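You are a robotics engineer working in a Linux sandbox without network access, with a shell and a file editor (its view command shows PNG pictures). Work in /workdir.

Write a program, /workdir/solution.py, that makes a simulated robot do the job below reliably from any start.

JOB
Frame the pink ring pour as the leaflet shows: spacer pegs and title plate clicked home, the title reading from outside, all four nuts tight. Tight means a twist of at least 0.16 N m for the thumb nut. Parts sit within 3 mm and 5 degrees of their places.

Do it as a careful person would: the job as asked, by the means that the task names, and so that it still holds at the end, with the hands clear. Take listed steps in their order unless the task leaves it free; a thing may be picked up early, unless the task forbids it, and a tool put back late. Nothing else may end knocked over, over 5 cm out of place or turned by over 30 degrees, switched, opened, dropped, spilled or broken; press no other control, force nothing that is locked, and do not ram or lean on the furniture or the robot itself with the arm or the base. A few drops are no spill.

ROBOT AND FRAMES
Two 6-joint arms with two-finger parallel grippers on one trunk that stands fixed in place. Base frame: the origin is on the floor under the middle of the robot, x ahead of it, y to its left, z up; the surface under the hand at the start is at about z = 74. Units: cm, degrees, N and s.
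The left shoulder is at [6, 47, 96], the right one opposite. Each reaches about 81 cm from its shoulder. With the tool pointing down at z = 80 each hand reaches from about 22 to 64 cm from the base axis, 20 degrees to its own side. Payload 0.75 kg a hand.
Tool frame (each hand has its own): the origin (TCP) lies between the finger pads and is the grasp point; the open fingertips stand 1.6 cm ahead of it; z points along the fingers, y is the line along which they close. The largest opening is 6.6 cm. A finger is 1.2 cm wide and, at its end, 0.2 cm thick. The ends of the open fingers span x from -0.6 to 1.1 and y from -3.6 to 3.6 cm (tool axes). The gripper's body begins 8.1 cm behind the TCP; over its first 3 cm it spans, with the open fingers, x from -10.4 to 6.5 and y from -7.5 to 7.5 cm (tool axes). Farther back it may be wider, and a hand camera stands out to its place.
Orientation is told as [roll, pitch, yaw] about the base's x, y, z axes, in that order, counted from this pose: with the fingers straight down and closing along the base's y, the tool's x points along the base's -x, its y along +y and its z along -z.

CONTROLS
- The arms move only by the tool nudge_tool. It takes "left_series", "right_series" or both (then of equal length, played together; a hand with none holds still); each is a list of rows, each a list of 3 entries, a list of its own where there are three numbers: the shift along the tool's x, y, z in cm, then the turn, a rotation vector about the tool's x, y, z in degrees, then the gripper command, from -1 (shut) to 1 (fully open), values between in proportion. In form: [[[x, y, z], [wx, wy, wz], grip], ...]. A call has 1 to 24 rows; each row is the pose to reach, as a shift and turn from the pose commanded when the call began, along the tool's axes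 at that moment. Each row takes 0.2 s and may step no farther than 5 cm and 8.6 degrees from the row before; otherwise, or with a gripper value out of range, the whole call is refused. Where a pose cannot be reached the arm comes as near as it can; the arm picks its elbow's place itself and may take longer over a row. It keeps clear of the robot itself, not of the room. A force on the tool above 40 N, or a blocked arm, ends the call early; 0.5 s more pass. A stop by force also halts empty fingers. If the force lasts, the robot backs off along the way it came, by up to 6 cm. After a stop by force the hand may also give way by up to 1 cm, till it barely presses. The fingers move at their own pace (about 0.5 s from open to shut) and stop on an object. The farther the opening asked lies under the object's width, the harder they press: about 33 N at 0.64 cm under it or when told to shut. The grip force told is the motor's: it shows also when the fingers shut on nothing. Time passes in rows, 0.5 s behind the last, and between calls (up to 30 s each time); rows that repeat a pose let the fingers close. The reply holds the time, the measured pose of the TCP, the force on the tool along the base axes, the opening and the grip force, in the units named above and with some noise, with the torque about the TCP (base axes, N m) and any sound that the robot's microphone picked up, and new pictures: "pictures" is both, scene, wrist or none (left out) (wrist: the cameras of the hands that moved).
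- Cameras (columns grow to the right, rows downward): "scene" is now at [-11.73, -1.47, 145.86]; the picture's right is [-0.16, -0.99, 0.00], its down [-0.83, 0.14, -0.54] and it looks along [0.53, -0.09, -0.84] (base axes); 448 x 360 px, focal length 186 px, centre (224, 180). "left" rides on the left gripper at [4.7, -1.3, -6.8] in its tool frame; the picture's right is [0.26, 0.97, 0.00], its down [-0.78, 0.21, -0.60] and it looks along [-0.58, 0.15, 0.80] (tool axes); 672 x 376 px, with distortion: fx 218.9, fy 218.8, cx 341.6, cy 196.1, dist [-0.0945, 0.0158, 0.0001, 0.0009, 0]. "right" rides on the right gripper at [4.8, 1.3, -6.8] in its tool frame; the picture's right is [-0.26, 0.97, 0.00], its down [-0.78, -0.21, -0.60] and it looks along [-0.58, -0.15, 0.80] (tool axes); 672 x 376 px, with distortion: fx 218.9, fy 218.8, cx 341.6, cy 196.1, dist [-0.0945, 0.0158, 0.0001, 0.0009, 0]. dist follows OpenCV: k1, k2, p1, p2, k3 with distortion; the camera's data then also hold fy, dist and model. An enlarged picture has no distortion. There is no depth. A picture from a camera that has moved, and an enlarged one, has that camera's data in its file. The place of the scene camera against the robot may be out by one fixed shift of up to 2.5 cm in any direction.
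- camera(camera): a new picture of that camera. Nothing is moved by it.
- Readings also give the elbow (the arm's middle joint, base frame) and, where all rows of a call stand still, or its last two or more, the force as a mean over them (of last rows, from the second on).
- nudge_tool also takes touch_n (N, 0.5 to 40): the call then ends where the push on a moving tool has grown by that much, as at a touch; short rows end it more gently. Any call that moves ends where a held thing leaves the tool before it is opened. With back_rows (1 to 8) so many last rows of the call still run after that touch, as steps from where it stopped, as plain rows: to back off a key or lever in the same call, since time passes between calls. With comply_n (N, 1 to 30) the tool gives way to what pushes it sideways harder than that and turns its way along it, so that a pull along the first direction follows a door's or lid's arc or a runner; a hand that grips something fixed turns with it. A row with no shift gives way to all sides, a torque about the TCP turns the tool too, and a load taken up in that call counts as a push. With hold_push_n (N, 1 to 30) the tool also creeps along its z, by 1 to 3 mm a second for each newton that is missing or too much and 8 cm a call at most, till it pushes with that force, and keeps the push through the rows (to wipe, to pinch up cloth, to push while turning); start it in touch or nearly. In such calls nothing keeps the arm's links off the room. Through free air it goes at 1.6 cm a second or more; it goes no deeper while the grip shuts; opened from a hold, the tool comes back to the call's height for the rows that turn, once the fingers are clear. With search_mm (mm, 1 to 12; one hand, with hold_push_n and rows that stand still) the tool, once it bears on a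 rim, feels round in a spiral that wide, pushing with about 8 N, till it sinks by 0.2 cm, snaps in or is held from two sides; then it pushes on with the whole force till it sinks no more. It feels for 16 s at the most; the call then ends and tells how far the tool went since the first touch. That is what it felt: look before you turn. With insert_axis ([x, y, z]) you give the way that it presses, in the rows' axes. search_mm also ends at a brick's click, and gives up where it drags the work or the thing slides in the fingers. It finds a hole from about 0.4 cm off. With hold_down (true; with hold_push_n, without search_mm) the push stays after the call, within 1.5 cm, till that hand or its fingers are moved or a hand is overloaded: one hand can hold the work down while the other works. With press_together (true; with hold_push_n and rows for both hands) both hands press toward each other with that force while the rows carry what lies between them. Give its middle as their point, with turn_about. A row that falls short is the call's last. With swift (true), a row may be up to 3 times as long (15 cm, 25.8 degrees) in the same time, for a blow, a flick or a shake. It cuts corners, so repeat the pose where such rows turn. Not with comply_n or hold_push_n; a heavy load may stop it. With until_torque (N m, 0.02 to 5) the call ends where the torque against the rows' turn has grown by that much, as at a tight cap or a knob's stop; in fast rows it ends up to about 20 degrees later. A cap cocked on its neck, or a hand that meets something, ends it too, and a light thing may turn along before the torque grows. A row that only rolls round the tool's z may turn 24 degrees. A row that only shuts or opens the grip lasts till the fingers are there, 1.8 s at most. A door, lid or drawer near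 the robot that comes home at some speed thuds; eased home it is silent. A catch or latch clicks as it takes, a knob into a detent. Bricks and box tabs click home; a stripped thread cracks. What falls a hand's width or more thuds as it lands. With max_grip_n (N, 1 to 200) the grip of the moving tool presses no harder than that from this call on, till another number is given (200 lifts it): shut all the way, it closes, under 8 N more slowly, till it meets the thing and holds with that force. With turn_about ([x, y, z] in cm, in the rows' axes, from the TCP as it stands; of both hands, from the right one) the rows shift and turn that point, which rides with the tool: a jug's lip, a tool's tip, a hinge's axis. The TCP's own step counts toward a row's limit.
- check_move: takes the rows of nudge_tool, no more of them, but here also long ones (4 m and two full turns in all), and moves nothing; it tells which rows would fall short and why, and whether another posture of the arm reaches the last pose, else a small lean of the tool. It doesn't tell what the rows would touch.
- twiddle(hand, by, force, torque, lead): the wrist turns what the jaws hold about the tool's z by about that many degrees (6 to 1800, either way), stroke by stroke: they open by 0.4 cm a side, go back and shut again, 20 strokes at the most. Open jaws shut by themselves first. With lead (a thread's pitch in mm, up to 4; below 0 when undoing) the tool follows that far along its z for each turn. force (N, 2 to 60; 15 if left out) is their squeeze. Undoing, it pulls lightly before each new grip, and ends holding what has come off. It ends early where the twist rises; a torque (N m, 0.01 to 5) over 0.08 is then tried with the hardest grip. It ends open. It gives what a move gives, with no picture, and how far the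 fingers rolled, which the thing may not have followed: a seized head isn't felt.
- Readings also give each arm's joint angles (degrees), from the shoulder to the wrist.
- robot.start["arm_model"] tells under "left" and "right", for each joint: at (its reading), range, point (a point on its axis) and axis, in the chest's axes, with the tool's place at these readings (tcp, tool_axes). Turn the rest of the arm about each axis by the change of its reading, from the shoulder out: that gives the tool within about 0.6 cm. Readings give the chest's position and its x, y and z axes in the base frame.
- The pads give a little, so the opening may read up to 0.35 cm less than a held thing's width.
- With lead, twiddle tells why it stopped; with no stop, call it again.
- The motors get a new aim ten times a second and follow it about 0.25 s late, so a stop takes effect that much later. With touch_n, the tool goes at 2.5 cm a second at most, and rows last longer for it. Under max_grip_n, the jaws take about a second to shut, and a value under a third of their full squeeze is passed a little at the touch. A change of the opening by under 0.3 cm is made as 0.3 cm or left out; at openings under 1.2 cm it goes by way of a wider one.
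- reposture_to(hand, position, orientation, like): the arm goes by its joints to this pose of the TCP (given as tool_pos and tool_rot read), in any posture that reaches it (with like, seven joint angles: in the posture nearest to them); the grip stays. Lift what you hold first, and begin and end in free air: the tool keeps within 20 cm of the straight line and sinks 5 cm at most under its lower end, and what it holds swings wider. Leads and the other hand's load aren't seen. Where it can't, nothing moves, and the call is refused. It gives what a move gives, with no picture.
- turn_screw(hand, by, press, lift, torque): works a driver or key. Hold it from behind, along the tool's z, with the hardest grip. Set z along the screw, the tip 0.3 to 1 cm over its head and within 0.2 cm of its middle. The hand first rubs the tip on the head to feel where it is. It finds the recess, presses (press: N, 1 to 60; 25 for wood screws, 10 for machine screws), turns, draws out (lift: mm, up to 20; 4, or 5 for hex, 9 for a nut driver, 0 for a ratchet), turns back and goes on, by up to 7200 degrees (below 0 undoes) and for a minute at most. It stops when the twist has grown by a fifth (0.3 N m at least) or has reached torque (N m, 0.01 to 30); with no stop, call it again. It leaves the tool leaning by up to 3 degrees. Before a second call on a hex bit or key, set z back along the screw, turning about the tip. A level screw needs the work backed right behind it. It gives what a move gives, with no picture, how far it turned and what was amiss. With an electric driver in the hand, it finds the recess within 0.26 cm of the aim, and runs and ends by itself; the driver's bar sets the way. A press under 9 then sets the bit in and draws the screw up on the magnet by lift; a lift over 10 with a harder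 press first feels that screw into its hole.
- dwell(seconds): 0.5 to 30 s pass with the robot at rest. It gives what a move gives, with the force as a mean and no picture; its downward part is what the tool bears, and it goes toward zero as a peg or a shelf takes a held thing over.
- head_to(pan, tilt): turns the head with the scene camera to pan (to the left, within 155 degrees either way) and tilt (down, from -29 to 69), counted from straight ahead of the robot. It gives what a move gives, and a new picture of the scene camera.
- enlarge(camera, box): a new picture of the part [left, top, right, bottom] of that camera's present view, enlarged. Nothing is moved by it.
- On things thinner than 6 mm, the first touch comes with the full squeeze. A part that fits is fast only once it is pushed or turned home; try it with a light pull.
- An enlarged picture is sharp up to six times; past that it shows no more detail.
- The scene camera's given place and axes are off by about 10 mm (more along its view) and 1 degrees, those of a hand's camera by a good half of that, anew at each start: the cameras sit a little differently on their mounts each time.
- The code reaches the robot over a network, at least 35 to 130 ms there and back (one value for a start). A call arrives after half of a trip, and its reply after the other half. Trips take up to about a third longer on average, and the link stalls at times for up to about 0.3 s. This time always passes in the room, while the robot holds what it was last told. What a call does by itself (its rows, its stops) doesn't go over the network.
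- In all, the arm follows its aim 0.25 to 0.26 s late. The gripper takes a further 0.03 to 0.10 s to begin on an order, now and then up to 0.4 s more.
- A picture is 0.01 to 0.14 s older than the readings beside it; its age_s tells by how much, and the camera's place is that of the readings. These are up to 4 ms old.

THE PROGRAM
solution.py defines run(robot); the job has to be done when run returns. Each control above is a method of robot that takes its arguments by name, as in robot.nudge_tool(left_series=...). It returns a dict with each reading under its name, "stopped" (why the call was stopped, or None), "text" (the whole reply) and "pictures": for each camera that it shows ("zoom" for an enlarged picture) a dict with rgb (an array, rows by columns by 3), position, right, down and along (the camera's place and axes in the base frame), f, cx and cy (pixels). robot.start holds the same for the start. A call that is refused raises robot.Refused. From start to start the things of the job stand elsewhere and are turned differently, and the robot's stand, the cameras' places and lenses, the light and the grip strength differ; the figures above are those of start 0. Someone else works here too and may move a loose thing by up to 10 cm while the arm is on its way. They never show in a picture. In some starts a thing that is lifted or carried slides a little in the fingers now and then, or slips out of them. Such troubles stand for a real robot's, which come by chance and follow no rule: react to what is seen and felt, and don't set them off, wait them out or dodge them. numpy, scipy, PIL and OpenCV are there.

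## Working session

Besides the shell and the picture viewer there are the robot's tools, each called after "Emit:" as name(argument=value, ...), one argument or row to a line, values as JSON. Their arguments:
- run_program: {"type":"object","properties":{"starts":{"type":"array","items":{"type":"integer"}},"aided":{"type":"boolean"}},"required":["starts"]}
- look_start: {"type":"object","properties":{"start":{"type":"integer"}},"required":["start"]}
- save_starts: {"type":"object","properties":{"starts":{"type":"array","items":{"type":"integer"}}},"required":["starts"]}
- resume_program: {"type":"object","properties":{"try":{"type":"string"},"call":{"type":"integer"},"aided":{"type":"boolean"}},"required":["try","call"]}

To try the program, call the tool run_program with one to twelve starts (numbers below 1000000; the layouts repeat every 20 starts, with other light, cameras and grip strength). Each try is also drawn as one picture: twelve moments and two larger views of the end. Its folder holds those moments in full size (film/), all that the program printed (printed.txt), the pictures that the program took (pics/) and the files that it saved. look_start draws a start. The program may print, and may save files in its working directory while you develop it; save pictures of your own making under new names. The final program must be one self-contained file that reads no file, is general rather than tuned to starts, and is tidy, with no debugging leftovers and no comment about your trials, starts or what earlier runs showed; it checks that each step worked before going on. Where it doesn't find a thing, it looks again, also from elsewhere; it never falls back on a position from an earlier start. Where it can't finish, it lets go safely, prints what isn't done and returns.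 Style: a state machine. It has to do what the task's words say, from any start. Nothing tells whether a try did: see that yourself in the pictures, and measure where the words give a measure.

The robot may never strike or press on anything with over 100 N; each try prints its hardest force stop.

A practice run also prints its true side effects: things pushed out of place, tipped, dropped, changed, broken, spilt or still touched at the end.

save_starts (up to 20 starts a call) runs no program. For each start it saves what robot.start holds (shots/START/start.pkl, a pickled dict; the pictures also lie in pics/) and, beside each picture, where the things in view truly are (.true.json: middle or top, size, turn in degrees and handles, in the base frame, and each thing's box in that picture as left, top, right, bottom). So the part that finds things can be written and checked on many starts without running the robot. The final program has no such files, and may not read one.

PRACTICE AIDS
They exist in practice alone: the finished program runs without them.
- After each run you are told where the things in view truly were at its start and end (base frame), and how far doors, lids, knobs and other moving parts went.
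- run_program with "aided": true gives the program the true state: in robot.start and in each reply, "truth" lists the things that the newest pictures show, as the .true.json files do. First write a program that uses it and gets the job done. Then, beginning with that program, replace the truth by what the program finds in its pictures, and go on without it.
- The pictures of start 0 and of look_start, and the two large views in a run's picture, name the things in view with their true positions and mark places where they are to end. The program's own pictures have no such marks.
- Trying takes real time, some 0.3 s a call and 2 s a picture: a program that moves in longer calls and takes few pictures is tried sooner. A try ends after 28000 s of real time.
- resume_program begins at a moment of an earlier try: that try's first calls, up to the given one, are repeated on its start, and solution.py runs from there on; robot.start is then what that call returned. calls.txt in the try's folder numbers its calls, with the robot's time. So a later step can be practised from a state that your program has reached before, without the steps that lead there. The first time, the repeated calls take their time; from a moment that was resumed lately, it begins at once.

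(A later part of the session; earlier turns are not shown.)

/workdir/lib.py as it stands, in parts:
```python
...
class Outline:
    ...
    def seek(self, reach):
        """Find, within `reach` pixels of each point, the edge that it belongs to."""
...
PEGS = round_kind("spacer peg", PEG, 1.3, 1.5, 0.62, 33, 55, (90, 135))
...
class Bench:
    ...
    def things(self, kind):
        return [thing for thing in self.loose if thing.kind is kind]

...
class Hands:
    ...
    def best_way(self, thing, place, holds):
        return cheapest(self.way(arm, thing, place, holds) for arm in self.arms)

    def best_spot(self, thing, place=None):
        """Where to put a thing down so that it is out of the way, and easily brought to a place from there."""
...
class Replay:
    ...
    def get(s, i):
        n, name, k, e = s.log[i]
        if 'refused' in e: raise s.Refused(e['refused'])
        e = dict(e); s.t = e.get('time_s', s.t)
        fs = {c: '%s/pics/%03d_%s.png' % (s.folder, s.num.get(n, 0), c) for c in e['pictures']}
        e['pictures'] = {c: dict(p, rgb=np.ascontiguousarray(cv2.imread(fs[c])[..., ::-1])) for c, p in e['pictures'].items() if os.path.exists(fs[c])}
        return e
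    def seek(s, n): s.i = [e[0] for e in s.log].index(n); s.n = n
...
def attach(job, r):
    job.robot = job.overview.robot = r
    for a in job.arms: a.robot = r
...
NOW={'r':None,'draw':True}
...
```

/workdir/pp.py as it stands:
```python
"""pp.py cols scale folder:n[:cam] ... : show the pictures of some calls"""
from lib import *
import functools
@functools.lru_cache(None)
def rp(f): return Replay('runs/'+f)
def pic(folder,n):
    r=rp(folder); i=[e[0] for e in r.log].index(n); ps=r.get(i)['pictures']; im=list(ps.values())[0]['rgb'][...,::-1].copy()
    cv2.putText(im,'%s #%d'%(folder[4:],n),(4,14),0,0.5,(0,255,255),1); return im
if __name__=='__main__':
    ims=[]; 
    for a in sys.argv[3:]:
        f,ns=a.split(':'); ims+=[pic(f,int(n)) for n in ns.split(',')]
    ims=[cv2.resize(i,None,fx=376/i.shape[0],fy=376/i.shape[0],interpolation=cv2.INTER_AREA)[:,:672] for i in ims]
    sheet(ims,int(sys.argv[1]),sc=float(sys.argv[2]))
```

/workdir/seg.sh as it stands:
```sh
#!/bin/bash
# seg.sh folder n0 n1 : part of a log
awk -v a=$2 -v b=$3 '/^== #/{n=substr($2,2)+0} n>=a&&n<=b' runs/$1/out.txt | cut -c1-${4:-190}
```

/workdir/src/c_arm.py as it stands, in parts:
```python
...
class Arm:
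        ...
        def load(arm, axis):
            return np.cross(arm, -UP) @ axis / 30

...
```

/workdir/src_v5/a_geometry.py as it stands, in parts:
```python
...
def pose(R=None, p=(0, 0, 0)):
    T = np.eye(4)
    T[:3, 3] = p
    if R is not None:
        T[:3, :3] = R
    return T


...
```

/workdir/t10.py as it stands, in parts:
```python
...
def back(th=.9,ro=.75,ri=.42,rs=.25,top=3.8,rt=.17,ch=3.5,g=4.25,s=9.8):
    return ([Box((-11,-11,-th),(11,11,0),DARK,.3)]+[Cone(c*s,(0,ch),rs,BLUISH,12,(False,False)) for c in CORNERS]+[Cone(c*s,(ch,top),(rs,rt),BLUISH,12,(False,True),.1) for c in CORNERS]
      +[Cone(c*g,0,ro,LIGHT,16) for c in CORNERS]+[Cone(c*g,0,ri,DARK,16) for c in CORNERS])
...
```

```bash
cd /workdir && cat src/j_fitting.py
```

```text
# ---------------------------------------------------------------------------- fitting the parts

TIGHT, SNUG = 0.22, 0.1  # N m
PITCH, STROKE, NUT_OPENING = 0.1, 138, 3.6

# The hand's ways under the picture's edge and out again, as arguments of `edgewise`; the last has step and rest too.
UNDER_ON_BARS = ((9.8, 1.6, 21), (9.2, -0.85, 20), (5.2, -0.9, 20))
UNDER_ON_FRAME = ((9.4, 2.2, 33), (8.9, -0.35, 33), (7.2, -0.45, 26), (5.2, -0.35, 22))
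DRAWING_OUT = ((6.2, -0.3, 23, 0.3, 2), (7.2, -0.4, 26, 0.4, 0), (8.6, -0.3, 33, 0.4, 0), (9.6, 6.2, 33, 1.5, 0))


def edgewise(y, z, pitch, skew, width=WIDEST):
    """The tool pose that points at the picture's left edge and has its lower fingertip at (0, y, z)."""
    R = turn((pitch, 0, 0)) @ rot_z(skew) @ turn((90, 0, 0))
    return pose(R, np.array([0, y, z + 1.5 * R[2, 0]]) - R @ (TIP - [0, width / 2, 0]))


def propped(angle):
    """The picture with its left edge raised, and the rim of its right edge against the pegs' cones."""
    return shift(0, -5.45, 0) @ twist([0, 0, 0, angle, 0, 0]) @ shift(0, 5.55, 0)


class Fitter:
    """Puts each kind of part on its seat and makes it fast. `fast` tells whether the last one clicked or got tight."""

    def __init__(self, hands):
        self.hands, self.bench = hands, hands.bench
        self.fast, self.torque, self.presses, self.skew = False, TIGHT, 0, 0

    def insert(self, place):
        """Bring the held part into its place on the frame. Tells whether it went in; if so, it has been let go."""
        self.fast, self.torque, self.presses = False, TIGHT, 0
        self.hands.arm.heard.clear()
        skills = {PEGS: self._insert_peg, PAINTINGS: self._insert_painting, NUTS: self._start_nut,
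                  PLATES: self._insert_plate}
        return skills.get(self.hands.thing.kind, self._insert_rail)(place)

    def measure(self, seat, wide):
        """Where the part on a seat is, in that seat's axes, as seen by a hand. None if it is not there."""
        hands, bench, kind = self.hands, self.bench, seat.kind
        thing = Thing(kind, bench.back @ seat.pose)
        overhead = bench.locate(hands.arm, wide, [thing.solid()])
        place = thing.pose = bench.seen_back @ seat.pose
        view = hands.view(wide, thing)
        if kind.small or kind is PAINTINGS:
            fit = examine(thing, view, bench.screens())
        else:
            fit = best_fit(Fit(view + overhead, kind.shape, shift(z=z) @ place, (0.1, 0.1, 0.3, 1, 2, 0.5),
                               others=bench.screens()) for z in (0, 1.3))
        if fit.quality < (SURE if kind.small else 0.5):
            return None
        return min((inverse(place) @ fit.pose @ spin for spin in kind.turns), key=lambda T: abs(yaw_of(T)))

    def judge(self, kind, seen):
        """Whether a measured part is caught on its seat, so that it can be made fast, and whether it is done.

        A part that is home makes no second click, so one that lies flush after two full presses is done too.
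        """
        if seen is None:
            return False, False
        off, height, tilt = distance(seen, np.eye(4)), seen[2, 3], tilt_of(seen)
        if kind is PAINTINGS:
            return True, height < 0.35 and near(seen, np.eye(4), 0.22, 2.5)
        if not kind.small:
            return False, off < 0.3 and height < 0.4
        most_off, most_tilt = {PEGS: (0.22, 6.5), PLATES: (0.5, 15), NUTS: (1.1, 15)}[kind]
        caught = off < most_off and tilt < most_tilt and -0.4 < height < 1.2
        pressed_home = self.presses > 1 and height < 0.19 and tilt < most_tilt / 1.6
        return caught, caught and (pressed_home or self.fast and height < 0.28)

    # pegs and plate

    def _click(self, point):
        """Push harder and harder, until the part snaps in."""
        arm = self.hands.arm
        for force in (5, 10, 14, 18, 22, 26):
            arm.push(-force * UP, point)
            self.fast = "snap" in " ".join(arm.heard)
            if self.fast:
                break

    def _push_in(self, target, pins):
        """Feel the pins, whose tips are at a point of the held part, into their holes and click them home."""
        hands = self.hands
        hands.line_up(target, 1.05, pins)
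        hands.bring(target, 0.75, 0.25)
        hands.arm.rub(0.22, 0.4)
        self._click(apply(hands.held, pins))
        if self.fast or hands.height_over(target) < 0.4:
            hands.let_go()
            return True
        hands.arm.push(np.zeros(3), rest=0)
        return False

    def _insert_peg(self, place):
        return self._push_in(self.hands.hover(place, 1.9)[0], (0, 0, -1.5))

    def _insert_plate(self, place):
        """The rail has play on its studs, so its holes are measured on their own."""
        hands, seat = self.hands, LOWER_SEATS[0].pose
        _, view = hands.hover(place, 2.4)
        rail = Fit(view, LOWER_RAIL[:1] + PLATE_HOLES, self.bench.seen_back @ seat, (0.05, 0.05, 0.01, 0.05, 0.05, 0.2),
                   (8, 5, 3, 3), [hands.thing.solid()])
        return self._push_in(rail.pose @ inverse(seat) @ place, (0, 0, -1.1))

    def _best_tool(self, tools, width, kind):
        """Choose an arm and one of some tool poses, each given with a cost of its own. Gives its index."""
        hands = self.hands
        own_costs, poses = zip(*tools)
        costs = np.array([hands.costs(arm, poses, width, Thing(kind, None)) + own_costs + 2 * (arm is not hands.arm)
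                          for arm in hands.arms])
        if costs.min() == np.inf:
            raise Setback("no hand reaches that place on the frame")
        arm, index = np.unravel_index(costs.argmin(), costs.shape)
        hands.use(hands.arms[arm])
        return index

    def press(self, kind, seen):
        """Press the plate or a peg home with the fingertips."""
        width = 1.7 if kind is PEGS else 0
        tools = [(abs(tilt) / 8, levelled(seen, seen[2, 3]) @ holding((0, 0, abs(tilt) / 100), spin, tilt))
                 for spin in range(0, 360, 30) for tilt in range(-36, 37, 12)]
        goal, arm = tools[self._best_tool(tools, width, PLATES)][1], self.hands.arm
        arm.set_opening(width)
        arm.heard.clear()
        self.hands.go(shift(z=2) @ goal)
        arm.line_up(shift(z=0.25) @ goal)
        arm.move(shift(z=-0.3) @ goal, 0.25, rest=2)
        self._click(TIP)
        self.presses += 1
        arm.push(np.zeros(3), rest=0)
        arm.set_opening(3)
        arm.withdraw(7)

    # rails

    def _insert_rail(self, place):
        """Thread the rail onto its studs, and slide it down bearing outward, so that the laps pass each other."""
        hands = self.hands
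        lap = hands.thing.kind.shape[1].low[2]
        top = STUD_TOP - lap
        target, _ = hands.hover(place, top + 1.3)
        hands.line_up(target, top + 0.25, (0, 0, lap), 0.25)
        if hands.feel_down(target, top - 0.7, True) > top - 0.5:
            return False
        outward = shift(*self.bench.back[:3, :3] @ unit(place[:3, 3]) * 0.4)
        hands.arm.move(outward @ hands.arm.goal)
        if hands.feel_down(outward @ target, top - 1.5, False) > top - 1.2 or self._has_tipped():
            return False
        if hands.feel_down(outward @ target, 0.15, False) > 0.45:
            return False
        hands.let_go()
        return True

    def _has_tipped(self):
        """Whether the held rail has tipped in the fingers, as it does when one end stays on the tip of its stud."""
        hands, thing, wide = self.hands, self.hands.thing, self.hands.arm.look()
        thing.pose, grip = wide.tool @ hands.held, shift(*apply(inverse(hands.held), TIP))
        view = [wide] + self.bench.locate(hands.arm, wide, [thing.solid()])
        fit = best_fit(Fit(view, thing.kind.shape, thing.pose @ grip @ pose(rot_y(pitch)) @ inverse(grip),
                           (0.3, 0.1, 0.3, 0.4, 3, 1), (12, 8, 5, 3, 3), self.bench.screens()) for pitch in (0, -6, 6))
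        tipped = fit.quality > 0.5 and tilt_of(fit.pose) > 3.5
        if tipped:
            hands.held = inverse(wide.tool) @ fit.pose
        return tipped

    # nuts

    def _start_nut(self, place):
        """Rub the nut about on its stud's tip until it sinks onto it, and give it a first half turn."""
        hands, arm = self.hands, self.hands.arm
        target, _ = hands.hover(place, 2.3)
        foot = np.array([0, 0, -1.2])
        hands.line_up(target, 1.4, foot)
        hands.bring(target, 1.0, 0.2)
        arm.rub(0.2, 0.55)
        for radius in (0.25, 0.4):
            if hands.height_over(target) > 0.68:
                miss = apply(target, foot) - apply(arm.tool() @ hands.held, foot)
                arm.shift_by_wrist(apply(hands.held, foot), miss * [1, 1, 0])
                arm.rub(radius, 0.05)
        if hands.height_over(target) > 0.72:
            return False
        hold, angles = inverse(target) @ arm.goal, np.arange(0, np.clip(155 - arm.wrist_roll(), 1, 200), 8)
        arm.follow([target @ flat(0, 0, -PITCH * angle / 360, -angle) @ hold for angle in angles], rest=1)
        hands.let_go()
        return True

    def tighten(self, nut, height):
        """Run a nut down stroke by stroke, from a height over its seat, and turn it slowly once it is snug."""
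        hands, place = self.hands, levelled(nut, nut[2, 3] - height)
        tools = [(0, place @ flat(0, 0, 0.1, yaw) @ NUT_GRIP) for yaw in range(0, 360, 45)]
        goal, arm = tools[self._best_tool(tools, 2.0, NUTS)][1], hands.arm
        goal = goal @ flat(0, 0, 0, -arm.side * arm.joints_for(goal)[5])
        arm.set_opening(NUT_OPENING)
        hands.go(shift(z=2.2) @ goal)
        with hands.trying(goal):
            hands.reach_round(goal, NUTS.name)
        arm.relax()
        for _ in range(12):
            if height > 0.12:
                arm.roll_to(-STROKE)
            place, centred = self._centre_on_nut(place, height)
            if not centred:
                break
            start = arm.wrist_roll()
            hands.shut_on(2.0, NUTS.name)
            snug = arm.roll_to(STROKE, 23 if height > 0.3 else 11.5, until_torque=SNUG)
            height = max(height - PITCH * (arm.wrist_roll() - start) / 360, 0.13)
            arm.open_to(NUT_OPENING)
            if snug:
                self._last_turn()
                break
        arm.withdraw()

    def _centre_on_nut(self, place, height):
        """Keep the open fingers round the nut, which takes the frame along if it is gripped askew."""
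        arm = self.hands.arm
        fit = Fit([arm.look()], NUT, shift(z=height) @ place, (0.3, 0.3, 0.1, 1, 1, 0.1), (6, 4, 3, 2))
        if fit.quality > 0.6:
            place = flat(*fit.pose[:2, 3], place[2, 3])
        grip = np.array([0, 0, 1.2])
        miss = (place[:3, 3] - apply(arm.tool(), grip)) * [1, 1, 0]
        if 0.1 < np.linalg.norm(miss) < 0.6:
            arm.shift_by_wrist(grip, miss)
        over_rail = apply(arm.tool(), TIP)[2] - place[2, 3] + 1.2
        return place, np.linalg.norm(miss) < 0.6 and 0.1 < over_rail < 0.75

    def _last_turn(self):
        arm = self.hands.arm
        if arm.wrist_roll() > 60:
            arm.roll_to(60)
        self.hands.shut_on(2.0, NUTS.name)
        torque, self.torque = self.torque, max(self.torque - 0.015, 0.19)
        self.fast = arm.roll_to(arm.wrist_roll() + 39, 3, until_torque=torque)
        arm.open_to(NUT_OPENING)

    # the picture

    def _best_skew(self, arm, origin, path):
        """How far askew the hand must come so as to reach both the picture and its place."""
        place = self.bench.back @ PAINTING_SEAT.pose
        ways = [(origin, way) for way in path] + [(place, way[:3]) for way in DRAWING_OUT]
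        return max((0, 5, 10, 15), key=lambda skew: min(9, *(arm.slack(T @ edgewise(*way, skew)) for T, way in ways)))

    def take_painting(self, thing):
        """The picture is wider than the hand opens, so the left hand takes it by its edge, from the side."""
        hands, arm = self.hands, self.hands.arms[0]
        arm.set_opening(WIDEST)
        fit = examine(thing, [hands.look_from(apply(thing.pose, (0, 2, 1.8)), 12, [arm])], ())
        if fit.quality < 0.6:
            hands.failures.append(arm.goal)
            raise Setback("the picture is not where it was seen")
        path, foot = UNDER_ON_BARS, fit.pose
        if self.bench.is_over_frame(thing):
            path, foot = UNDER_ON_FRAME, self.bench.seen_back @ PAINTING_SEAT.pose
        T = thing.pose = levelled(fit.pose, foot[2, 3])
        skew = self.skew = self._best_skew(arm, T, path)
        above, beside, *under = (T @ edgewise(*way, skew) for way in path)
        arm.travel(above, CARRY_HEIGHT + 2.5, rest=2)
        arm.line_up(beside, TIP - [0, WIDEST / 2, 0], tolerance=0.2, spin_tolerance=3)
        for goal in under:
            arm.move(goal, 0.8, rest=2)
        for width in (5.2, 3.8, 2.6, 0):
            arm.open_to(width)
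        if abs(arm.width - 1.75) > 0.4:
            raise Setback("the fingers missed the picture")
        hands.lift(thing, inverse(edgewise(4.85, 0.9, 0, skew, 0)), shift(z=4.8) @ arm.goal)

    def _insert_painting(self, place):
        target, _ = self.hands.hover(place @ propped(19), 4.4)
        self.hands.line_up(target, 1.3, (0, -5.55, 0), 0.8)
        self.lay_painting(target @ inverse(propped(19)))
        return True

    def lay_painting(self, place):
        """Set the picture's right edge down, lower its left edge, and draw the lower finger out from under it."""
        hands, arm = self.hands, self.hands.arm
        hands.bring(place @ propped(19), 0, 0.3)
        lower, higher = (apply(place @ propped(angle), (0, 5.5, 0.9)) for angle in (12, 19))
        lowered = shift(*lower - higher) @ arm.goal
        arm.move(lowered, 0.3, rest=2)
        hands.thing = None
        for width in (2.4, 3.2, 4.2, 5.4, WIDEST):
            arm.open_to(width)
            if arm.tool()[2, 3] > lowered[2, 3] + 0.55:
                arm.move(shift(z=-0.3) @ arm.goal, rest=2)
        for y, z, pitch, step, rest in DRAWING_OUT:
            arm.move(place @ edgewise(y, z, pitch, self.skew), step, rest)

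    def nudge_painting(self, seen):
        """Push the edge that stands out most to its place, and upward, so that the picture drops over the cones."""
        place, pushes = self.bench.seen_back @ PAINTING_SEAT.pose, []
        for side in (flat(0, 0, 0, yaw) for yaw in range(0, 360, 90)):
            for point in ((7.6, -4.5, 0), (7.6, 0, 0), (7.6, 4.5, 0)):
                excess, _, rise = apply(inverse(place @ side) @ seen @ side, point) - point
                pushes += [(abs(tilt) / 12 + abs(point[1]) / 20 - 12 * excess, excess, place @ side,
                            holding((7.75, point[1], max(rise, 0) + 0.9), spin, tilt))
                           for spin in (-90, 90) for tilt in (-24, -12, 0, 12, 24)]
        tools = [(cost, side @ touch) for cost, _, side, touch in pushes]
        _, excess, side, touch = pushes[self._best_tool(tools, 0, PLATES)]
        arm, start = self.hands.arm, side @ shift(excess + 0.7) @ touch
        arm.set_opening(0)
        self.hands.go(shift(z=3) @ start)
        arm.line_up(start, tolerance=0.15, spin_tolerance=4)
        arm.move(side @ shift(excess) @ touch, 0.15)
        arm.move(side @ shift(-0.15, 0, 0.6) @ touch, 0.15, rest=3)
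        arm.move(side @ shift(0.6, 0, 0.6) @ touch, 0.4)
        arm.withdraw()
```

```bash
cd /workdir && ./seg.sh 053_start59 560 1060 | grep -v "watch\|lead\|locate\|grip \|lineup\|bring\|rub \|turn_frame\|roll\|centre\|grasp\|held\|nudge_tool: stopped" | cut -c1-260 | head -90; grep "survey " runs/053_start59/out.txt | head -1 | cut -c1-700
```

```text
== #606 912s choose
  plan 1.2s back [45.86 -8.   75.72 60.64  0.  ] seat 9 stay True
== #606 912s take
  examine thumb nut #609 q 0.78 [  29.08   -5.05   76.04 -108.57  112.43] (was [29.9  -5.51 75.82 -0.11  0.  ]) 3.4s
== #609 916s choose
== #609 916s stand_up
  examine thumb nut #612 q 0.39 [  30.22   -5.68   75.32 -110.18    6.2 ] (was [  29.08   -5.05   76.04 -108.57  112.43]) 2.8s
stand_up: the thumb nut is not where it was seen
== #612 931s recover
== #615 938s survey
  survey 0.8s thumb nut [ 36.8 -34.3  -0.1]; thumb nut [ 29.2 -32.5  -0.1]; thumb nut [ 29.5 -24.9  -0.1]; title plate [37.8 33.7 -0.1]
== #620 942s choose
  plan 1.2s back [45.86 -8.   75.72 60.61  0.  ] seat 9 stay True
== #620 942s take
  examine thumb nut #623 q 0.90 [ 37.45 -35.1   75.5    2.11  19.85] (was [ 36.83 -34.33  75.82  -0.12   0.  ]) 0.3s
  examine thumb nut #626 q 0.87 [ 37.43 -35.06  75.57   1.06  19.39] (was [ 37.45 -35.1   75.5    2.11  19.85]) 2.1s
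== #633 964s insert
== #650 1002s verify
  examine thumb nut #653 q 0.88 [ 49.71 -21.3   80.38  60.41   0.81] (was [ 49.69 -21.35  79.8   60.41   0.49]) 0.4s
  measured #653 thumb nut [0.05 0.02 0.58 0.   0.31] fast False
== #653 1002s fasten
== #706 1114s verify
  examine thumb nut #710 q 0.96 [ 49.49 -21.35  79.79  60.36   1.2 ] (was [ 49.52 -21.39  79.81  60.35   0.27]) 0.3s
  measured #710 thumb nut [ 0.02  0.04 -0.02  0.    0.97] fast True
== #710 1116s choose
  plan 0.9s back [45.75 -8.   75.72 60.22  0.  ] seat 10 stay True
== #710 1116s take
  examine thumb nut #713 q 0.96 [ 29.83 -25.32  75.84  -0.83   1.45] (was [ 29.45 -24.92  75.82  -0.12   0.  ]) 0.4s
== #720 1131s insert
== #739 1162s verify
  examine thumb nut #742 q 0.95 [ 32.42 -11.6   80.26  60.79   1.77] (was [ 32.36 -11.57  79.89  60.24   0.19]) 0.4s
  measured #742 thumb nut [ 0.01 -0.07  0.37  0.56  1.75] fast False
== #742 1162s fasten
== #797 1290s verify
  examine thumb nut #801 q 0.90 [ 32.45 -11.5   79.7   60.24   1.14] (was [ 32.37 -11.5   79.66  59.81   0.51]) 0.3s
  measured #801 thumb nut [ 0.05 -0.08  0.04  0.43  0.73] fast True
== #801 1294s choose
  plan 0.5s back [ 46.14   2.48  75.72 -74.96   0.  ] seat 12 stay False
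== #801 1294s make_room
  survey 0.9s thumb nut [ 29.3 -32.5  -0.1]; title plate [ 37.6  33.7 177.7]
== #890 1396s choose
  plan 0.5s back [ 46.81   2.91  75.72 -72.97   0.  ] seat 12 stay True
== #890 1396s take
  examine thumb nut #894 q 0.94 [ 29.74 -33.01  75.85  -0.74   1.79] (was [ 29.27 -32.5   75.82  -0.11   0.  ]) 0.3s
== #901 1413s insert
== #921 1445s verify
  examine thumb nut #924 q 0.89 [ 40.32  -9.28  80.26 -73.22   1.28] (was [ 40.28  -9.31  79.72 -73.05   0.1 ]) 0.4s
  measured #924 thumb nut [-0.02  0.06  0.54 -0.16  1.22] fast False
== #924 1445s fasten
== #978 1554s verify
  examine thumb nut #982 q 0.97 [ 40.07  -9.28  79.78 -73.53   1.12] (was [ 40.02  -9.33  79.8  -73.52   0.34]) 0.3s
  measured #982 thumb nut [-0.03  0.06 -0.02 -0.    0.82] fast True
== #982 1557s choose
  plan 0.9s back [ 46.63   2.85  75.72 -73.61   0.  ] seat 13 stay True
== #982 1557s take
== #982 1557s relay
  best_spot 0.1s title plate inf None
  examine title plate #986 q 0.04 [36.37 34.35 75.74  2.92 19.59] (was [ 37.59  33.68  75.72 177.67   0.  ]) 2.1s
relay: no title plate can be brought to its seat
== #986 1566s recover
== #987 1569s survey
  survey 0.9s title plate [ 37.8  33.5 177.7]
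== #992 1571s choose
  plan 0.9s back [ 48.74   5.58  75.72 -74.96   0.  ] seat 13 stay False
== #992 1571s make_room
  survey 0.9s title plate [ 37.8  33.5 177.7]
== #1017 1597s choose
  plan 0.8s back [ 48.13   5.54  75.72 -78.45   0.  ] seat 13 stay True
== #1017 1597s take
== #1017 1597s relay
  best_spot 0.1s title plate inf None
  examine title plate #1020 q 0.06 [37.65 34.47 75.78 -1.68 11.04] (was [ 37.79  33.5   75.72 177.66   0.  ]) 2.1s
relay: no title plate can be brought to its seat
== #1020 1602s recover
== #1021 1605s survey
  survey 0.9s title plate [ 37.6  33.7 177.7]
== #1026 1607s choose
  plan 0.8s back [ 48.74   5.58  75.72 -89.96   0.  ] seat 13 stay False
== #1026 1607s make_room
  survey 0.9s title plate [ 37.6  33.7 177.7]
== #1054 1635s choose
  plan 0.8s back [ 49.3    6.05  75.72 -89.08   0.  ] seat 13 stay True
== #1054 1635s take
== #1054 1635s relay
  best_spot 0.1s title plate inf None
  examine title plate #1057 q 0.06 [37.57 34.32 75.9   0.03 23.79] (was [ 37.6   33.71  75.72 177.66   0.  ]) 1.9s
relay: no title plate can be brought to its seat
== #1057 1640s recover
== #1058 1643s survey
  survey 0.9s title plate [ 37.8  33.5 177.7]
  survey 1.8s picture [50.1 27.7  0.1]; upper rail [ 49.1 -28.6  -0.1]; upper rail [ 49.1 -17.4   0. ]; spacer peg [29.4 28.1 -0.1]; spacer peg [29.7 22.1 -0.1]; spacer peg [41.  41.1 -0.1]; spacer peg [32.1 17.3 -0.1]; thumb nut [ 37.  -34.3  -0.1]; thumb nut [ 32.1 -17.1  -0.1]; thumb nut [ 29.2 -32.5  -0.1]; thumb nut [ 29.3 -24.9  -0.1]; title plate [ 44.9 -11.9  88.8]
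```

```bash
cd /workdir && cat src/f_finding.py; python3 - <<'E'
from lib import *
r=Replay('runs/053_start59')
print([(e[0],e[1][:3],e[2].get('camera')) for e in r.log if (e[0]<60 or 980<=e[0]<=995) and e[1] in('camera','enlarge')])
E
grep "survey " runs/053_start59/out.txt | cut -c1-400 | sed 's/spacer peg/P/g; s/thumb nut/N/g; s/title plate/T/g'| head -8
```

```text
# ---------------------------------------------------------------------------- finding the parts

SURE = 0.68  # the least quality of a fit that is believed


class Map:
    """Some pictures redrawn as a map of the work board, true for things at one height above it.

    `red`, `blue` and `light` are logarithmic, and counted from the board's own colour.
    """

    STEP = 0.2

    def __init__(self, pictures, board, height, others):
        xs, ys = np.arange(-20.6, 17, self.STEP), np.arange(-52, 52, self.STEP)
        local = np.stack(np.meshgrid(xs, ys, [height], indexing="ij"), -1)[:, :, 0]
        self.points, self.yaw, self.before_leaflet = apply(board, local), yaw_of(board), local[..., 0] < 15
        colour, nearest = np.ones(local.shape, np.float32), np.full(local.shape[:2], np.inf)
        for picture in pictures:
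            off_centre = abs(picture.pixels(self.points) / picture.rgb.shape[1::-1] - 0.5).max(-1)
            better = picture.shows(self.points) & (off_centre < nearest)
            better[better] = picture.unblocked(self.points[better], others, 0.3)
            colour[better], nearest[better] = picture.colours(self.points)[better], off_centre[better]
        self.seen, logs = nearest < np.inf, np.log(colour + 3)
        layers = np.stack([logs[..., 0] - logs[..., 1], logs[..., 2] - logs[..., 1], logs[..., 1]], -1)
        ground = layers[self.seen & (abs(local[..., 0] + 2) < 15) & (abs(local[..., 1]) < 37)]
        if len(ground) > 100:
            ground = ground[ground[:, 2] > np.percentile(ground[:, 2], 90) - 0.8]
            blueness = ground[:, 1] - ground[:, 0]
            layers -= np.median(ground[blueness >= np.percentile(blueness, 65)], 0)
        self.red, self.blue, self.light = np.moveaxis(layers, -1, 0)

    def like(self, red, blue, spread):
        return np.exp(-((self.red - red) ** 2 + (self.blue - blue) ** 2) / spread ** 2) * self.seen

    def brass(self):
        return np.clip(-self.blue - 1.5 * self.red, 0, 0.4) / 0.4 * (self.red > 0.12) * (self.light > -1) * self.seen

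    def patches(self, field, length, width, least, rim=0.0, clear=0.8):
        """The poses of patches of this size that a field fills, best first. What lies round them counts against."""
        span = np.arange(-length / 2 - 2, length / 2 + 2.1, self.STEP)
        xs, ys = np.meshgrid(span - span.mean(), span - span.mean(), indexing="ij")
        angles, scores = [0] if length == width else np.arange(-90, 90, 60 / length), []

        def off_axis(x, y, angle):
            along, across = np.tensordot(rot_z(-angle)[:2, :2], [x, y], 1)
            return np.hypot(np.maximum(abs(along) - (length - width) / 2, 0), across) - width / 2

        for angle in angles:
            off = off_axis(xs, ys, angle)
            inner, outer = off <= 0, abs(off - clear - 0.4) < 0.4
            kernel = inner / inner.sum() - rim * outer / outer.sum()
            scores.append(cv2.filter2D(field.astype(np.float32), -1, kernel, borderType=cv2.BORDER_CONSTANT))
        best, score, found = np.argmax(scores, 0), np.max(scores, 0), []
        while score.max() > least and len(found) < 8:
            place = np.unravel_index(score.argmax(), score.shape)
            point, yaw = self.points[place], angles[best[place]] + self.yaw
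            found.append(flat(*point, yaw))
            x, y, _ = np.moveaxis(self.points - point, -1, 0)
            score[off_axis(x, y, yaw) < 0.7 * width] = 0
        return found

    def small_things(self, back, with_nuts=True):
        """Pegs, nuts and the plate, each where it would be if it stood upright on the board."""
        brass = self.brass()
        nuts = self.patches((brass > 0.75) * 1.0, 1.8, 1.8, 0.42, 1.5) if with_nuts else []
        for T in nuts:
            brass[np.linalg.norm(self.points - T[:3, 3], axis=-1) < 1.7] = 0
        plates = [T @ flat(0, 0, 0, 90) for T in self.patches(np.minimum(brass / 0.45, 1), 5.4, 1.2, 0.25, 0.7)[:1]]
        white = self.like(0.1, -0.1, 0.075) * (self.light > -0.4)
        white[abs(apply(inverse(back), self.points)[..., :2]).max(-1) < 7] *= 0.72  # the grommets are white too
        pegs = self.patches(white * self.before_leaflet, 2.2, 2.2, 0.4, 1.0)
        found = (PEGS, pegs), (NUTS, nuts), (PLATES, plates)
        return [Thing(kind, shift(z=kind.rest - 1) @ T) for kind, poses in found for T in poses]


def find_painting(pictures, board, others):
    chart = Map(pictures, board, 4.2, others)
    pink = (chart.red + 0.6 * chart.blue > 0.27) * chart.seen
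    fits = []
    for T in chart.patches(pink, 15, 15, 0.3)[:1]:
        picture = facing(pictures, T)
        for yaw in (0, -8, 8, -18, 18, -30, 30):
            guess = slide_to_edges(picture, PAINTING, T @ flat(0, 0, -1.8, yaw), 24, others)
            fits.append(Fit([picture], PAINTING, guess, (2, 2, 0.1, 0.5, 0.5, 8), others=others))
    best = best_fit(fits)
    return [Thing(PAINTINGS, best.pose)] if best and best.quality > 0.45 else []


def find_rails(pictures, board, others):
    chart, rails = Map(pictures, board, RAIL_HEIGHT, others), []
    for T in chart.patches(chart.like(0.32, -0.48, 0.11), 19, 2.2, 0.45, 0.2, 1.4):
        picture, fits = facing(pictures, T), []
        for shape in (LOWER_RAIL, UPPER_RAIL):
            for along in (-1.5, 1.5):
                guess = slide_to_edges(picture, shape, T @ shift(along, 0, -RAIL_HEIGHT), 12, others)
                fits.append((Fit([picture], shape, guess, (2, 2, 0.15, 4, 0.5, 4), (6, 4, 3, 2), others), shape))
        fit, shape = max(fits, key=lambda pair: pair[0].quality)
        is_rack = np.mean(RACKS[0].gap(apply(inverse(board) @ fit.pose, LOWER_RAILS.footprint)) < 0.5) > 0.4
        is_new = all(abs(apply(inverse(rail.pose), fit.pose[:3, 3])[1]) > 2 for rail in rails)
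        if fit.quality > 0.66 and is_new and not is_rack:
            lower = DRILLED_RAILS if is_drilled(picture, fit.pose) else LOWER_RAILS
            rails.append(Thing(UPPER_RAILS if shape is UPPER_RAIL else lower, fit.pose))
    return rails


def is_drilled(picture, T):
    """Whether a rail has the plate's two dark holes in its top."""
    patch = np.stack(np.meshgrid(np.linspace(-0.7, 0.7, 15), np.linspace(-0.7, 0.7, 15), [RAIL_HEIGHT]), -1)[:, :, 0]
    lights = [picture.colours(apply(T, patch + [x, 0, 0])).mean(-1) for x in (-1.8, 1.8)]
    return all(light.min() < 0.72 * np.median(light) for light in lights)


def facing(pictures, T):
    """The picture that has a place nearest its middle."""
    return min(pictures, key=lambda picture: abs(picture.pixels(T[:3, 3]) / picture.rgb.shape[1::-1] - 0.5).max())


def legibility(picture, T):
    """How much the plate's face looks like its title, read the right way round."""
    face = np.stack(np.meshgrid(np.arange(0.45, -0.5, -0.05), np.arange(2.7, -2.75, -0.05), [0], indexing="ij"), -1)
    ink = -picture.colours(apply(T, face[:, :, 0])).mean(-1)
    return cv2.matchTemplate(ink, np.repeat(TITLE, 2, 0), cv2.TM_CCOEFF_NORMED).max()


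def examine(thing, view, others, freedom=None):
    """Fit a thing to a hand's view of it: a wide picture and, for a small thing, an enlarged one."""
    kind, freedom = thing.kind, thing.kind.lying if freedom is None else freedom
    upright, rng = levelled(thing.pose, thing.pose[2, 3]), np.random.default_rng(0)

    def slid(guess, picture):
        scale = picture.focal[0] / np.linalg.norm(guess[:3, 3] - picture.camera[:3, 3])
        return slide_to_edges(picture, kind.shape, guess, int(1.5 * scale), others, keep_level=not kind.small)

    def refined(guess, face_up):
        fit = Fit(view[-1:] if kind.small else view, kind.shape, guess, freedom, (12, 8, 5, 3, 3), others)
        if kind is PLATES and face_up:
            fit.pose = max(fit.pose, fit.pose @ flat(0, 0, 0, 180), key=lambda T: legibility(view[-1], T))
            fit.quality *= np.clip(legibility(view[-1], fit.pose) / 0.65, 0, 1) ** 2
        fit.quality *= min(fit.count / 45, 1)
        return fit

    def shaken(guess):
        return guess @ twist(rng.normal(size=6) * np.minimum(freedom, [0.3] * 3 + [15] * 3) * 0.7)

    def ranked(fits):
        return sorted(fits, key=lambda fit: -fit.quality)

    def best_of(guesses, face_up):
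        rough = ranked(Fit(view[:1], kind.shape, slid(T, view[0]), freedom, (6, 4, 3, 2, 2), others) for T in guesses)
        fits = ranked(refined(T, face_up) for T in guesses[:1] + [fit.pose for fit in rough[:3]])
        for k, guess in enumerate(guesses + [shaken(guesses[k % len(guesses)]) for k in range(14)]):
            if fits[0].quality < 0.88:
                fits = ranked(fits + [refined(T, face_up) for T in (slid(guess, view[-1]), shaken(fits[k % 2].pose))])
        return fits[0]

    best = best_of([thing.pose] + [upright @ T for T in kind.tilts], True)
    if best.quality < kind.doubtful:
        freedom = np.maximum(freedom, (0, 0, 0.5, 1, 3, 0))
        other = best_of([thing.pose] if thing.has_fallen() else [upright @ T for T in kind.fallen], False)
        return other if other.quality > max(best.quality + 0.05, 0.78) else best
    return best


[(6, 'cam', 'scene'), (7, 'enl', 'scene'), (9, 'cam', 'left'), (11, 'cam', 'left'), (13, 'cam', 'left'), (15, 'cam', 'left'), (17, 'cam', 'left'), (19, 'cam', 'left'), (22, 'cam', 'left'), (24, 'cam', 'left'), (26, 'cam', 'left'), (29, 'cam', 'right'), (31, 'cam', 'right'), (33, 'cam', 'right'), (35, 'cam', 'right'), (37, 'cam', 'right'), (39, 'cam', 'right'), (41, 'cam', 'right'), (43, 'cam', 'right'), (45, 'cam', 'right'), (47, 'cam', 'scene'), (48, 'enl', 'scene'), (49, 'enl', 'scene'), (50, 'enl', 'scene'), (51, 'enl', 'scene'), (52, 'enl', 'scene'), (53, 'enl', 'scene'), (54, 'enl', 'scene'), (55, 'enl', 'scene'), (57, 'cam', 'left'), (58, 'enl', 'left'), (980, 'cam', 'right'), (981, 'enl', 'scene'), (982, 'enl', 'right'), (985, 'cam', 'left'), (986, 'enl', 'left'), (989, 'enl', 'scene'), (990, 'enl', 'scene'), (991, 'enl', 'scene'), (992, 'enl', 'scene'), (993, 'enl', 'scene'), (994, 'enl', 'scene'), (995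, 'enl', 'scene')]
  survey 1.8s picture [50.1 27.7  0.1]; upper rail [ 49.1 -28.6  -0.1]; upper rail [ 49.1 -17.4   0. ]; P [29.4 28.1 -0.1]; P [29.7 22.1 -0.1]; P [41.  41.1 -0.1]; P [32.1 17.3 -0.1]; N [ 37.  -34.3  -0.1]; N [ 32.1 -17.1  -0.1]; N [ 29.2 -32.5  -0.1]; N [ 29.3 -24.9  -0.1]; T [ 44.9 -11.9  88.8]
  survey 1.4s upper rail [ 49.1 -28.6  -0. ]; upper rail [ 49.1 -17.4   0. ]; N [ 36.8 -34.3  -0.1]; N [ 29.3 -32.5  -0.1]; N [ 31.7 -17.1  -0.1]; T [ 44.9 -23.1  88.8]
  survey 1.3s lower rail [ 49.2 -11.7  -0.1]; upper rail [ 49.1 -28.6  -0. ]; upper rail [ 49.1 -17.4   0. ]; N [ 36.8 -34.3  -0.1]; N [ 29.2 -32.5  -0.1]; N [ 31.7 -17.1  -0.1]; N [ 29.5 -24.9  -0.1]; T [ 44.9 -11.9  88.8]
  survey 1.6s upper rail [ 49.1 -17.4   0. ]; N [ 37.  -34.3  -0.1]; N [ 29.2 -32.5  -0.1]; N [ 31.7 -17.1  -0.1]; N [ 29.5 -24.9  -0.1]; T [ 37.8  33.9 177.7]
  survey 0.9s N [ 36.8 -34.3  -0.1]; N [ 29.2 -32.5  -0.1]; N [29.9 -5.5 -0.1]; T [37.8 33.7 -0.1]
  survey 0.8s N [ 36.8 -34.3  -0.1]; N [ 29.2 -32.5  -0.1]; N [ 29.5 -24.9  -0.1]; T [37.8 33.7 -0.1]
  survey 0.9s N [ 29.3 -32.5  -0.1]; T [ 37.6  33.7 177.7]
  survey 0.9s T [ 37.8  33.5 177.7]
```

```bash
cd /workdir && python3 pp.py 3 1.0 053_start59:53,54,55,990,991,992
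```

```text
(no output)
```

View /workdir/v/a.png

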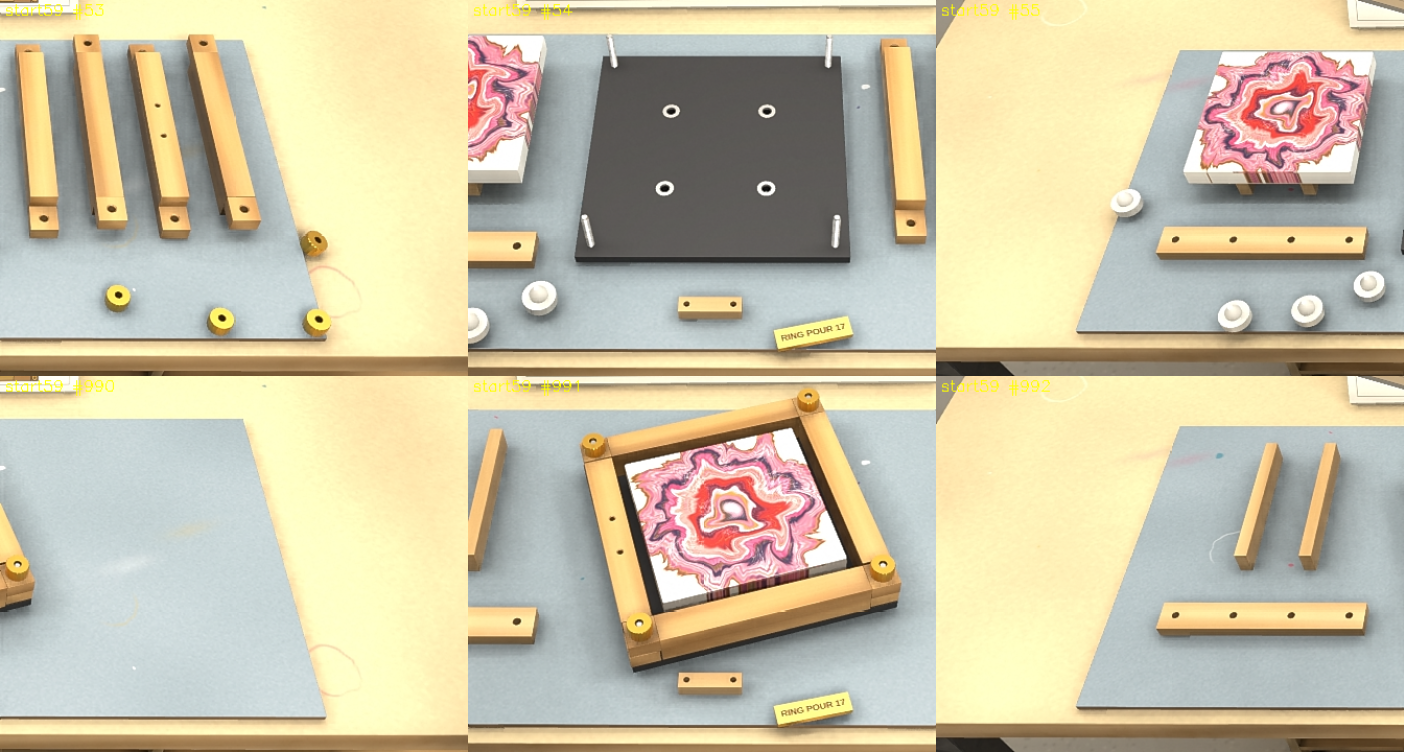

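```bash
cd /workdir && cat src/a_geometry.py | grep -A4 "^def \(distance\|near\|between\|holding\|levelled\)" | grep -v '^--'; cat > an47.py <<'E'
from an12 import *
for ck,name in ((140,'take'),(189,'take')):
    r=Replay('runs/053_start75'); n,t,job=pickle.load(open(glob.glob('runs/053_start75/ck_%04d_%s.pkl'%(ck,name))[0],'rb')); attach(job,r); r.seek(n); NOW['r']=r
    h,b=job.hands,job.bench
    place=b.back@job.seat.pose
    for th in b.things(PEGS):
        print(ck,th.pose[:3,3].round(1),th.pose[:3,2].round(2))
        w=h.best_way(th,place,PEGS.mounting); w2=h.best_way(th,None,PEGS.holds)
        print('  direct',w and w.cost,'take',w2 and (w2.cost,w2.arm.name),'spot',h.best_spot(th,place)[0])
E
python3 an47.py 2>&1 | grep -v best_spot; sed -n 1,333p src/c_arm.py | grep -n "def " 
```

```text
def levelled(T, z):
    return flat(T[0, 3], T[1, 3], z, yaw_of(T))


def lean(azimuth, angle):
def distance(A, B):
    """How far apart two poses are, seen from above."""
    return float(np.hypot(*(A[:2, 3] - B[:2, 3])))


def near(A, B, length, angle):
    return distance(A, B) < length and angle_between(A, B) < angle


def between(A, B, share):
    return pose(A[:3, :3] @ turn(share * turn_of(inverse(A) @ B)), A[:3, 3] + share * (B[:3, 3] - A[:3, 3]))


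140 [39.3 23.6 76.2] [0. 0. 1.]
  direct 9.717362075725113 take (np.float64(1.1191369747039572), 'left') spot 7.773476190394076
140 [56.8  7.2 77.3] [ 0.01 -0.55  0.84]
  direct None take None spot inf
189 [55.8  8.2 76.8] [-0.02 -0.01  1.  ]
  direct 18.513912530326003 take (np.float64(13.777399290986356), 'left') spot 14.296456350897248
189 [58.3  4.7 77.3] [ 0.07 -0.53  0.84]
  direct None take None spot inf
17:def hand_solids(width):
21:def hand_points(width):
34:def holding(point, spin=0.0, tilt=0.0):
43:    def __init__(self, robot, name):
55:    def _chain(self, q):
62:    def forward(self, q):
66:    def backward(self, T, flipped=False):
78:    def joints_for(self, T):
81:    def slack(self, T):
89:    def strain(self, T):
99:    def stretch(self, T):
103:    def _sag(self, q):
106:        def load(arm, axis):
117:    def _read(self, reply):
125:    def call(self, control, **arguments):
130:    def tool(self):
133:    def _picture(self, data):
144:    def look(self):
147:    def look_closer(self, wide, point, size):
158:    def _command(self, q):
161:    def resync(self):
170:    def lose_aim(self):
175:    def _check(self):
180:    def send(self, aims):
196:    def follow(self, path, rest=0, wobbles=None):
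207:    def line(self, goal, step=2.5, swing=6.0):
212:    def move(self, goal, step=2.5, rest=0):
216:    def _slopes(self, point):
222:    def _steer(self, point, miss, spin):
233:    def line_up(self, goal, point=TIP, axis=UP, tolerance=0.06, spin_tolerance=1.5):
253:    def relax(self):
259:    def shift_by_wrist(self, point, miss):
263:    def rub(self, radius, sink):
272:    def wrist_roll(self):
275:    def roll_to(self, angle, pace=23.0, **options):
288:    def push(self, force, point=TIP, rest=2):
297:    def travel(self, goal, height, rest=0, step=3.5):
314:    def set_opening(self, width):
318:    def open_to(self, width):
322:    def withdraw(self, way=5.5):
328:    def park(self):
```

```bash
cd /workdir && F='watch\|lead\|locate\|grip \|lineup\|bring\|rub \|turn_frame\|roll\|centre\|held\|nudge_tool: stopped in row [0-9]* (.*twist\|plan'; ./seg.sh 053_start98 1000 1300 | grep -v "$F" | cut -c1-170 | head -70
```

```text
  grasp left #1015 tip [45.71 16.6  77.38] miss [-0.02  0.01  0.03] rot [-0.17  0.54 -0.  ] F [-0.4  0.8  1.9] w 2.35
== #1028 1598s choose
== #1028 1598s take
== #1028 1598s relay
  best_spot 0.5s thumb nut 2.39 [35.73 -0.3  75.78 -0.28  0.  ]
  examine thumb nut #1032 q 0.15 [38.11 -7.38 76.68  0.23 27.34] (was [38.08 -8.61 75.78 -0.28  0.  ]) 3.3s
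relay: the thumb nut is not where it was seen
== #1032 1609s recover
== #1035 1616s survey
  survey 0.9s thumb nut [37.5 -5.  -0.3]; title plate [ 34.8  11.6 155.2]
== #1040 1620s choose
== #1040 1620s take
== #1040 1620s relay
  best_spot 0.6s thumb nut 2.25 [35.55 -0.32 75.78 -0.32  0.  ]
  examine thumb nut #1043 q 0.91 [37.91 -5.25 75.65 -1.01  1.62] (was [37.52 -5.03 75.78 -0.32  0.  ]) 0.3s
  grasp right #1049 tip [37.98 -5.18 74.84] miss [ 0.05  0.08 -0.05] rot [ 0.36 -0.06  0.22] F [-1.5 -2.9  1.2] w 1.87
== #1060 1650s take
  examine thumb nut #1064 q 0.88 [35.47 -0.33 75.87 14.67  1.88] (was [35.55 -0.32 75.78 14.68  0.  ]) 0.3s
  grasp left #1071 tip [35.22  0.03 75.07] miss [-0.05  0.22  0.07] rot [ 0.96 -0.08  0.19] F [-4.4  6.   2.8] w 1.87
== #1072 1672s insert
== #1092 1704s verify
  examine thumb nut #1095 q 0.88 [ 40.34  10.51  80.28 -41.39   1.96] (was [ 40.25  10.5   79.69 -41.38   0.14]) 0.4s
  measured #1095 thumb nut [ 0.06  0.07  0.59 -0.02  1.85] fast False
== #1095 1704s fasten
    #1147 1815s nudge_tool: stopped in row 10 (left hand): the torque grew by the amount asked; the commanded pose is now the measured one
    #1150 1820s nudge_tool: stopped in row 7 (left hand): the torque grew by the amount asked; the commanded pose is now the measured one
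== #1153 1824s verify
  examine thumb nut #1157 q 0.98 [ 40.42  10.34  79.63 -41.4    3.01] (was [ 40.38  10.44  79.77 -41.07   0.37]) 0.4s
  measured #1157 thumb nut [ 0.09 -0.05 -0.13 -0.34  2.91] fast True
== #1157 1827s choose
== #1157 1827s take
  examine title plate #1161 q 0.74 [ 34.82  11.6   75.52 -27.51  39.63] (was [ 34.81  11.58  75.68 155.23   0.  ]) 1.6s
  examine title plate #1165 q 1.00 [ 34.75  11.61  75.62 -27.82  40.86] (was [ 34.82  11.6   75.52 -27.51  39.63]) 0.2s
  grasp left #1172 tip [35.1  11.32 75.26] miss [ 0.13 -0.14 -0.04] rot [ 0.32 -0.18 -0.04] F [-2.1  2.5  1.1] w 5.70
== #1173 1860s insert
== #1192 1892s verify
  examine title plate #1195 q 0.89 [ 47.05  18.07  79.36 -40.44  39.4 ] (was [ 46.78  17.75  79.05 -41.01   0.24]) 0.2s
  measured #1195 title plate [ 0.    0.42  0.31  0.59 39.64] fast False
== #1195 1892s verify
  examine title plate #1199 q 0.92 [ 46.52  18.43  78.11 -10.27  84.87] (was [ 46.8   17.79  78.98 -40.98   0.26]) 1.8s
  measured #1199 title plate [-0.63  0.3  -0.87 28.96 84.62] fast False
== #1199 1896s choose
== #1199 1896s stand_up
stand_up: no hand reaches the fallen title plate
== #1199 1896s recover
== #1200 1911s survey
  survey 0.9s 
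== #1205 1914s choose
== #1205 1914s search
  survey 1.0s 
  examine title plate #1212 q 0.22 [ 47.18  18.04  79.49 -39.03  27.82] (was [ 46.84  18.31  79.58 144.14   0.  ]) 3.1s
  examine title plate #1216 q 0.79 [ 67.5   11.15  79.25 -45.51 162.11] (was [ 66.8   11.    79.58 144.14   0.  ]) 2.3s
== #1216 1932s choose
== #1216 1932s stand_up
  examine title plate #1221 q 0.08 [ 65.81  12.25  81.74 138.8   23.45] (was [ 67.5   11.15  79.25 -45.51 162.11]) 3.1s
stand_up: the title plate is not where it was seen
== #1221 1949s recover
== #1222 1953s survey
  survey 0.9s 
== #1228 1962s choose
== #1228 1962s search
  survey 1.0s 
  examine title plate #1235 q 0.33 [ 47.18  18.    79.38 -37.92  28.48] (was [ 46.84  18.51  79.58 144.14   0.  ]) 3.0s
  examine title plate #1239 q 0.04 [53.98 -0.25 78.78 60.11 15.66] (was [55.14 -1.14 79.58 44.14  0.  ]) 2.7s
  examine title plate #1244 q 1.00 [ 47.15  18.08  79.37 -40.6   40.57] (was [ 46.63  17.51  79.58 144.14   0.  ]) 0.2s
== #1244 1988s choose
== #1244 1988s take
  examine title plate #1248 q 0.83 [ 47.05  18.09  79.31 -40.78  39.33] (was [ 47.15  18.08  79.37 -40.6   40.57]) 1.8s
  grasp left #1255 tip [46.96 18.22 79.18] miss [0.04 0.02 0.06] rot [ 0.01 -0.14  0.05] F [-0.9  0.   0. ] w 5.70
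== #1256 2011s insert
```

```bash
cd /workdir && F='watch\|locate\|grip \|centre\|plan'; ./seg.sh 053_start52 960 990 | grep -v "$F" | cut -c1-170 | tail -22;  ./seg.sh 053_start61 140 153 | grep -v "$F" | cut -c1-220 | tail; ./seg.sh 053_start62 44 56 | grep -v "$F" | cut -c1-170 | tail -8
```

```text
== #968 1540s insert
  held #972 True [ -0.17   0.03   0.8  -23.58 178.2   -1.16] w 1.74
    bring #973 h 2.03 -> 2.08 F [-0.3  0.3  1.7]
  lineup 1.08 #978 tip [36.36 -5.89 80.09] miss [-0.01 -0.02 -0.31] rot [ 0.02 -0.18 -0.02] F [-0.1  0.6  1.1] w 1.74
    bring #979 h 1.00 -> 1.02 F [-0.8 -0.3  1.7]
    rub #980 r 0.20 tip [36.39 -5.75 79.53] F [0.9 1.1 5.9]
== #983 1567s verify
  examine thumb nut #986 q 0.93 [36.65 -5.4  80.26 -3.53  1.8 ] (was [36.62 -5.49 79.8  -3.54  0.39]) 0.3s
  measured #986 thumb nut [0.03 0.09 0.45 0.01 1.46] fast False
== #986 1567s fasten
    roll #994 -138 j6 -137 z 80.70 w 3.54 
    roll #997 138 j6 137 z 80.65 w 1.88 
    roll #999 -138 j6 -137 z 80.70 w 3.57 
    roll #1003 138 j6 137 z 80.67 w 1.88 
    roll #1005 -138 j6 -137 z 80.81 w 3.60 
fasten: the fingers missed the thumb nut
== #149 236s verify
  examine spacer peg #152 q 1.00 [48.94 15.35 76.78  0.38  0.4 ] (was [48.94 15.36 76.7   0.38  0.19]) 0.4s
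  measured #152 spacer peg [ 0.   -0.02  0.07  0.    0.58] fast True
== #152 236s choose
== #152 236s take
  examine spacer peg #156 q 0.94 [31.97 27.65 76.16  6.3  33.08] (was [32.72 27.95 76.27  0.75  0.  ]) 0.5s
    #157 248s nudge_tool: left hand out of reach, approached as far as the arm can: row 15 (row 15: the arm would meet the robot's body; short by 0.7 cm and 0.0 degrees)
take: the left arm was stopped: out of reach
== #51 90s survey
  survey 2.5s picture [50.  17.1 -0.6]; upper rail [ 48.4 -39.3  -0.7]; upper rail [ 48.5 -28.1  -0.6]; lower rail [ 48.6 -22.5  -0.7]; drilled rail [ 48.4 -33.6  -0.7]; 
== #55 90s choose
== #55 90s take
  examine spacer peg #58 q 1.00 [30.78  6.45 76.16 -0.37  0.17] (was [31.31  6.66 76.14 -0.71  0.  ]) 0.4s
take: the fingers missed the spacer peg
```

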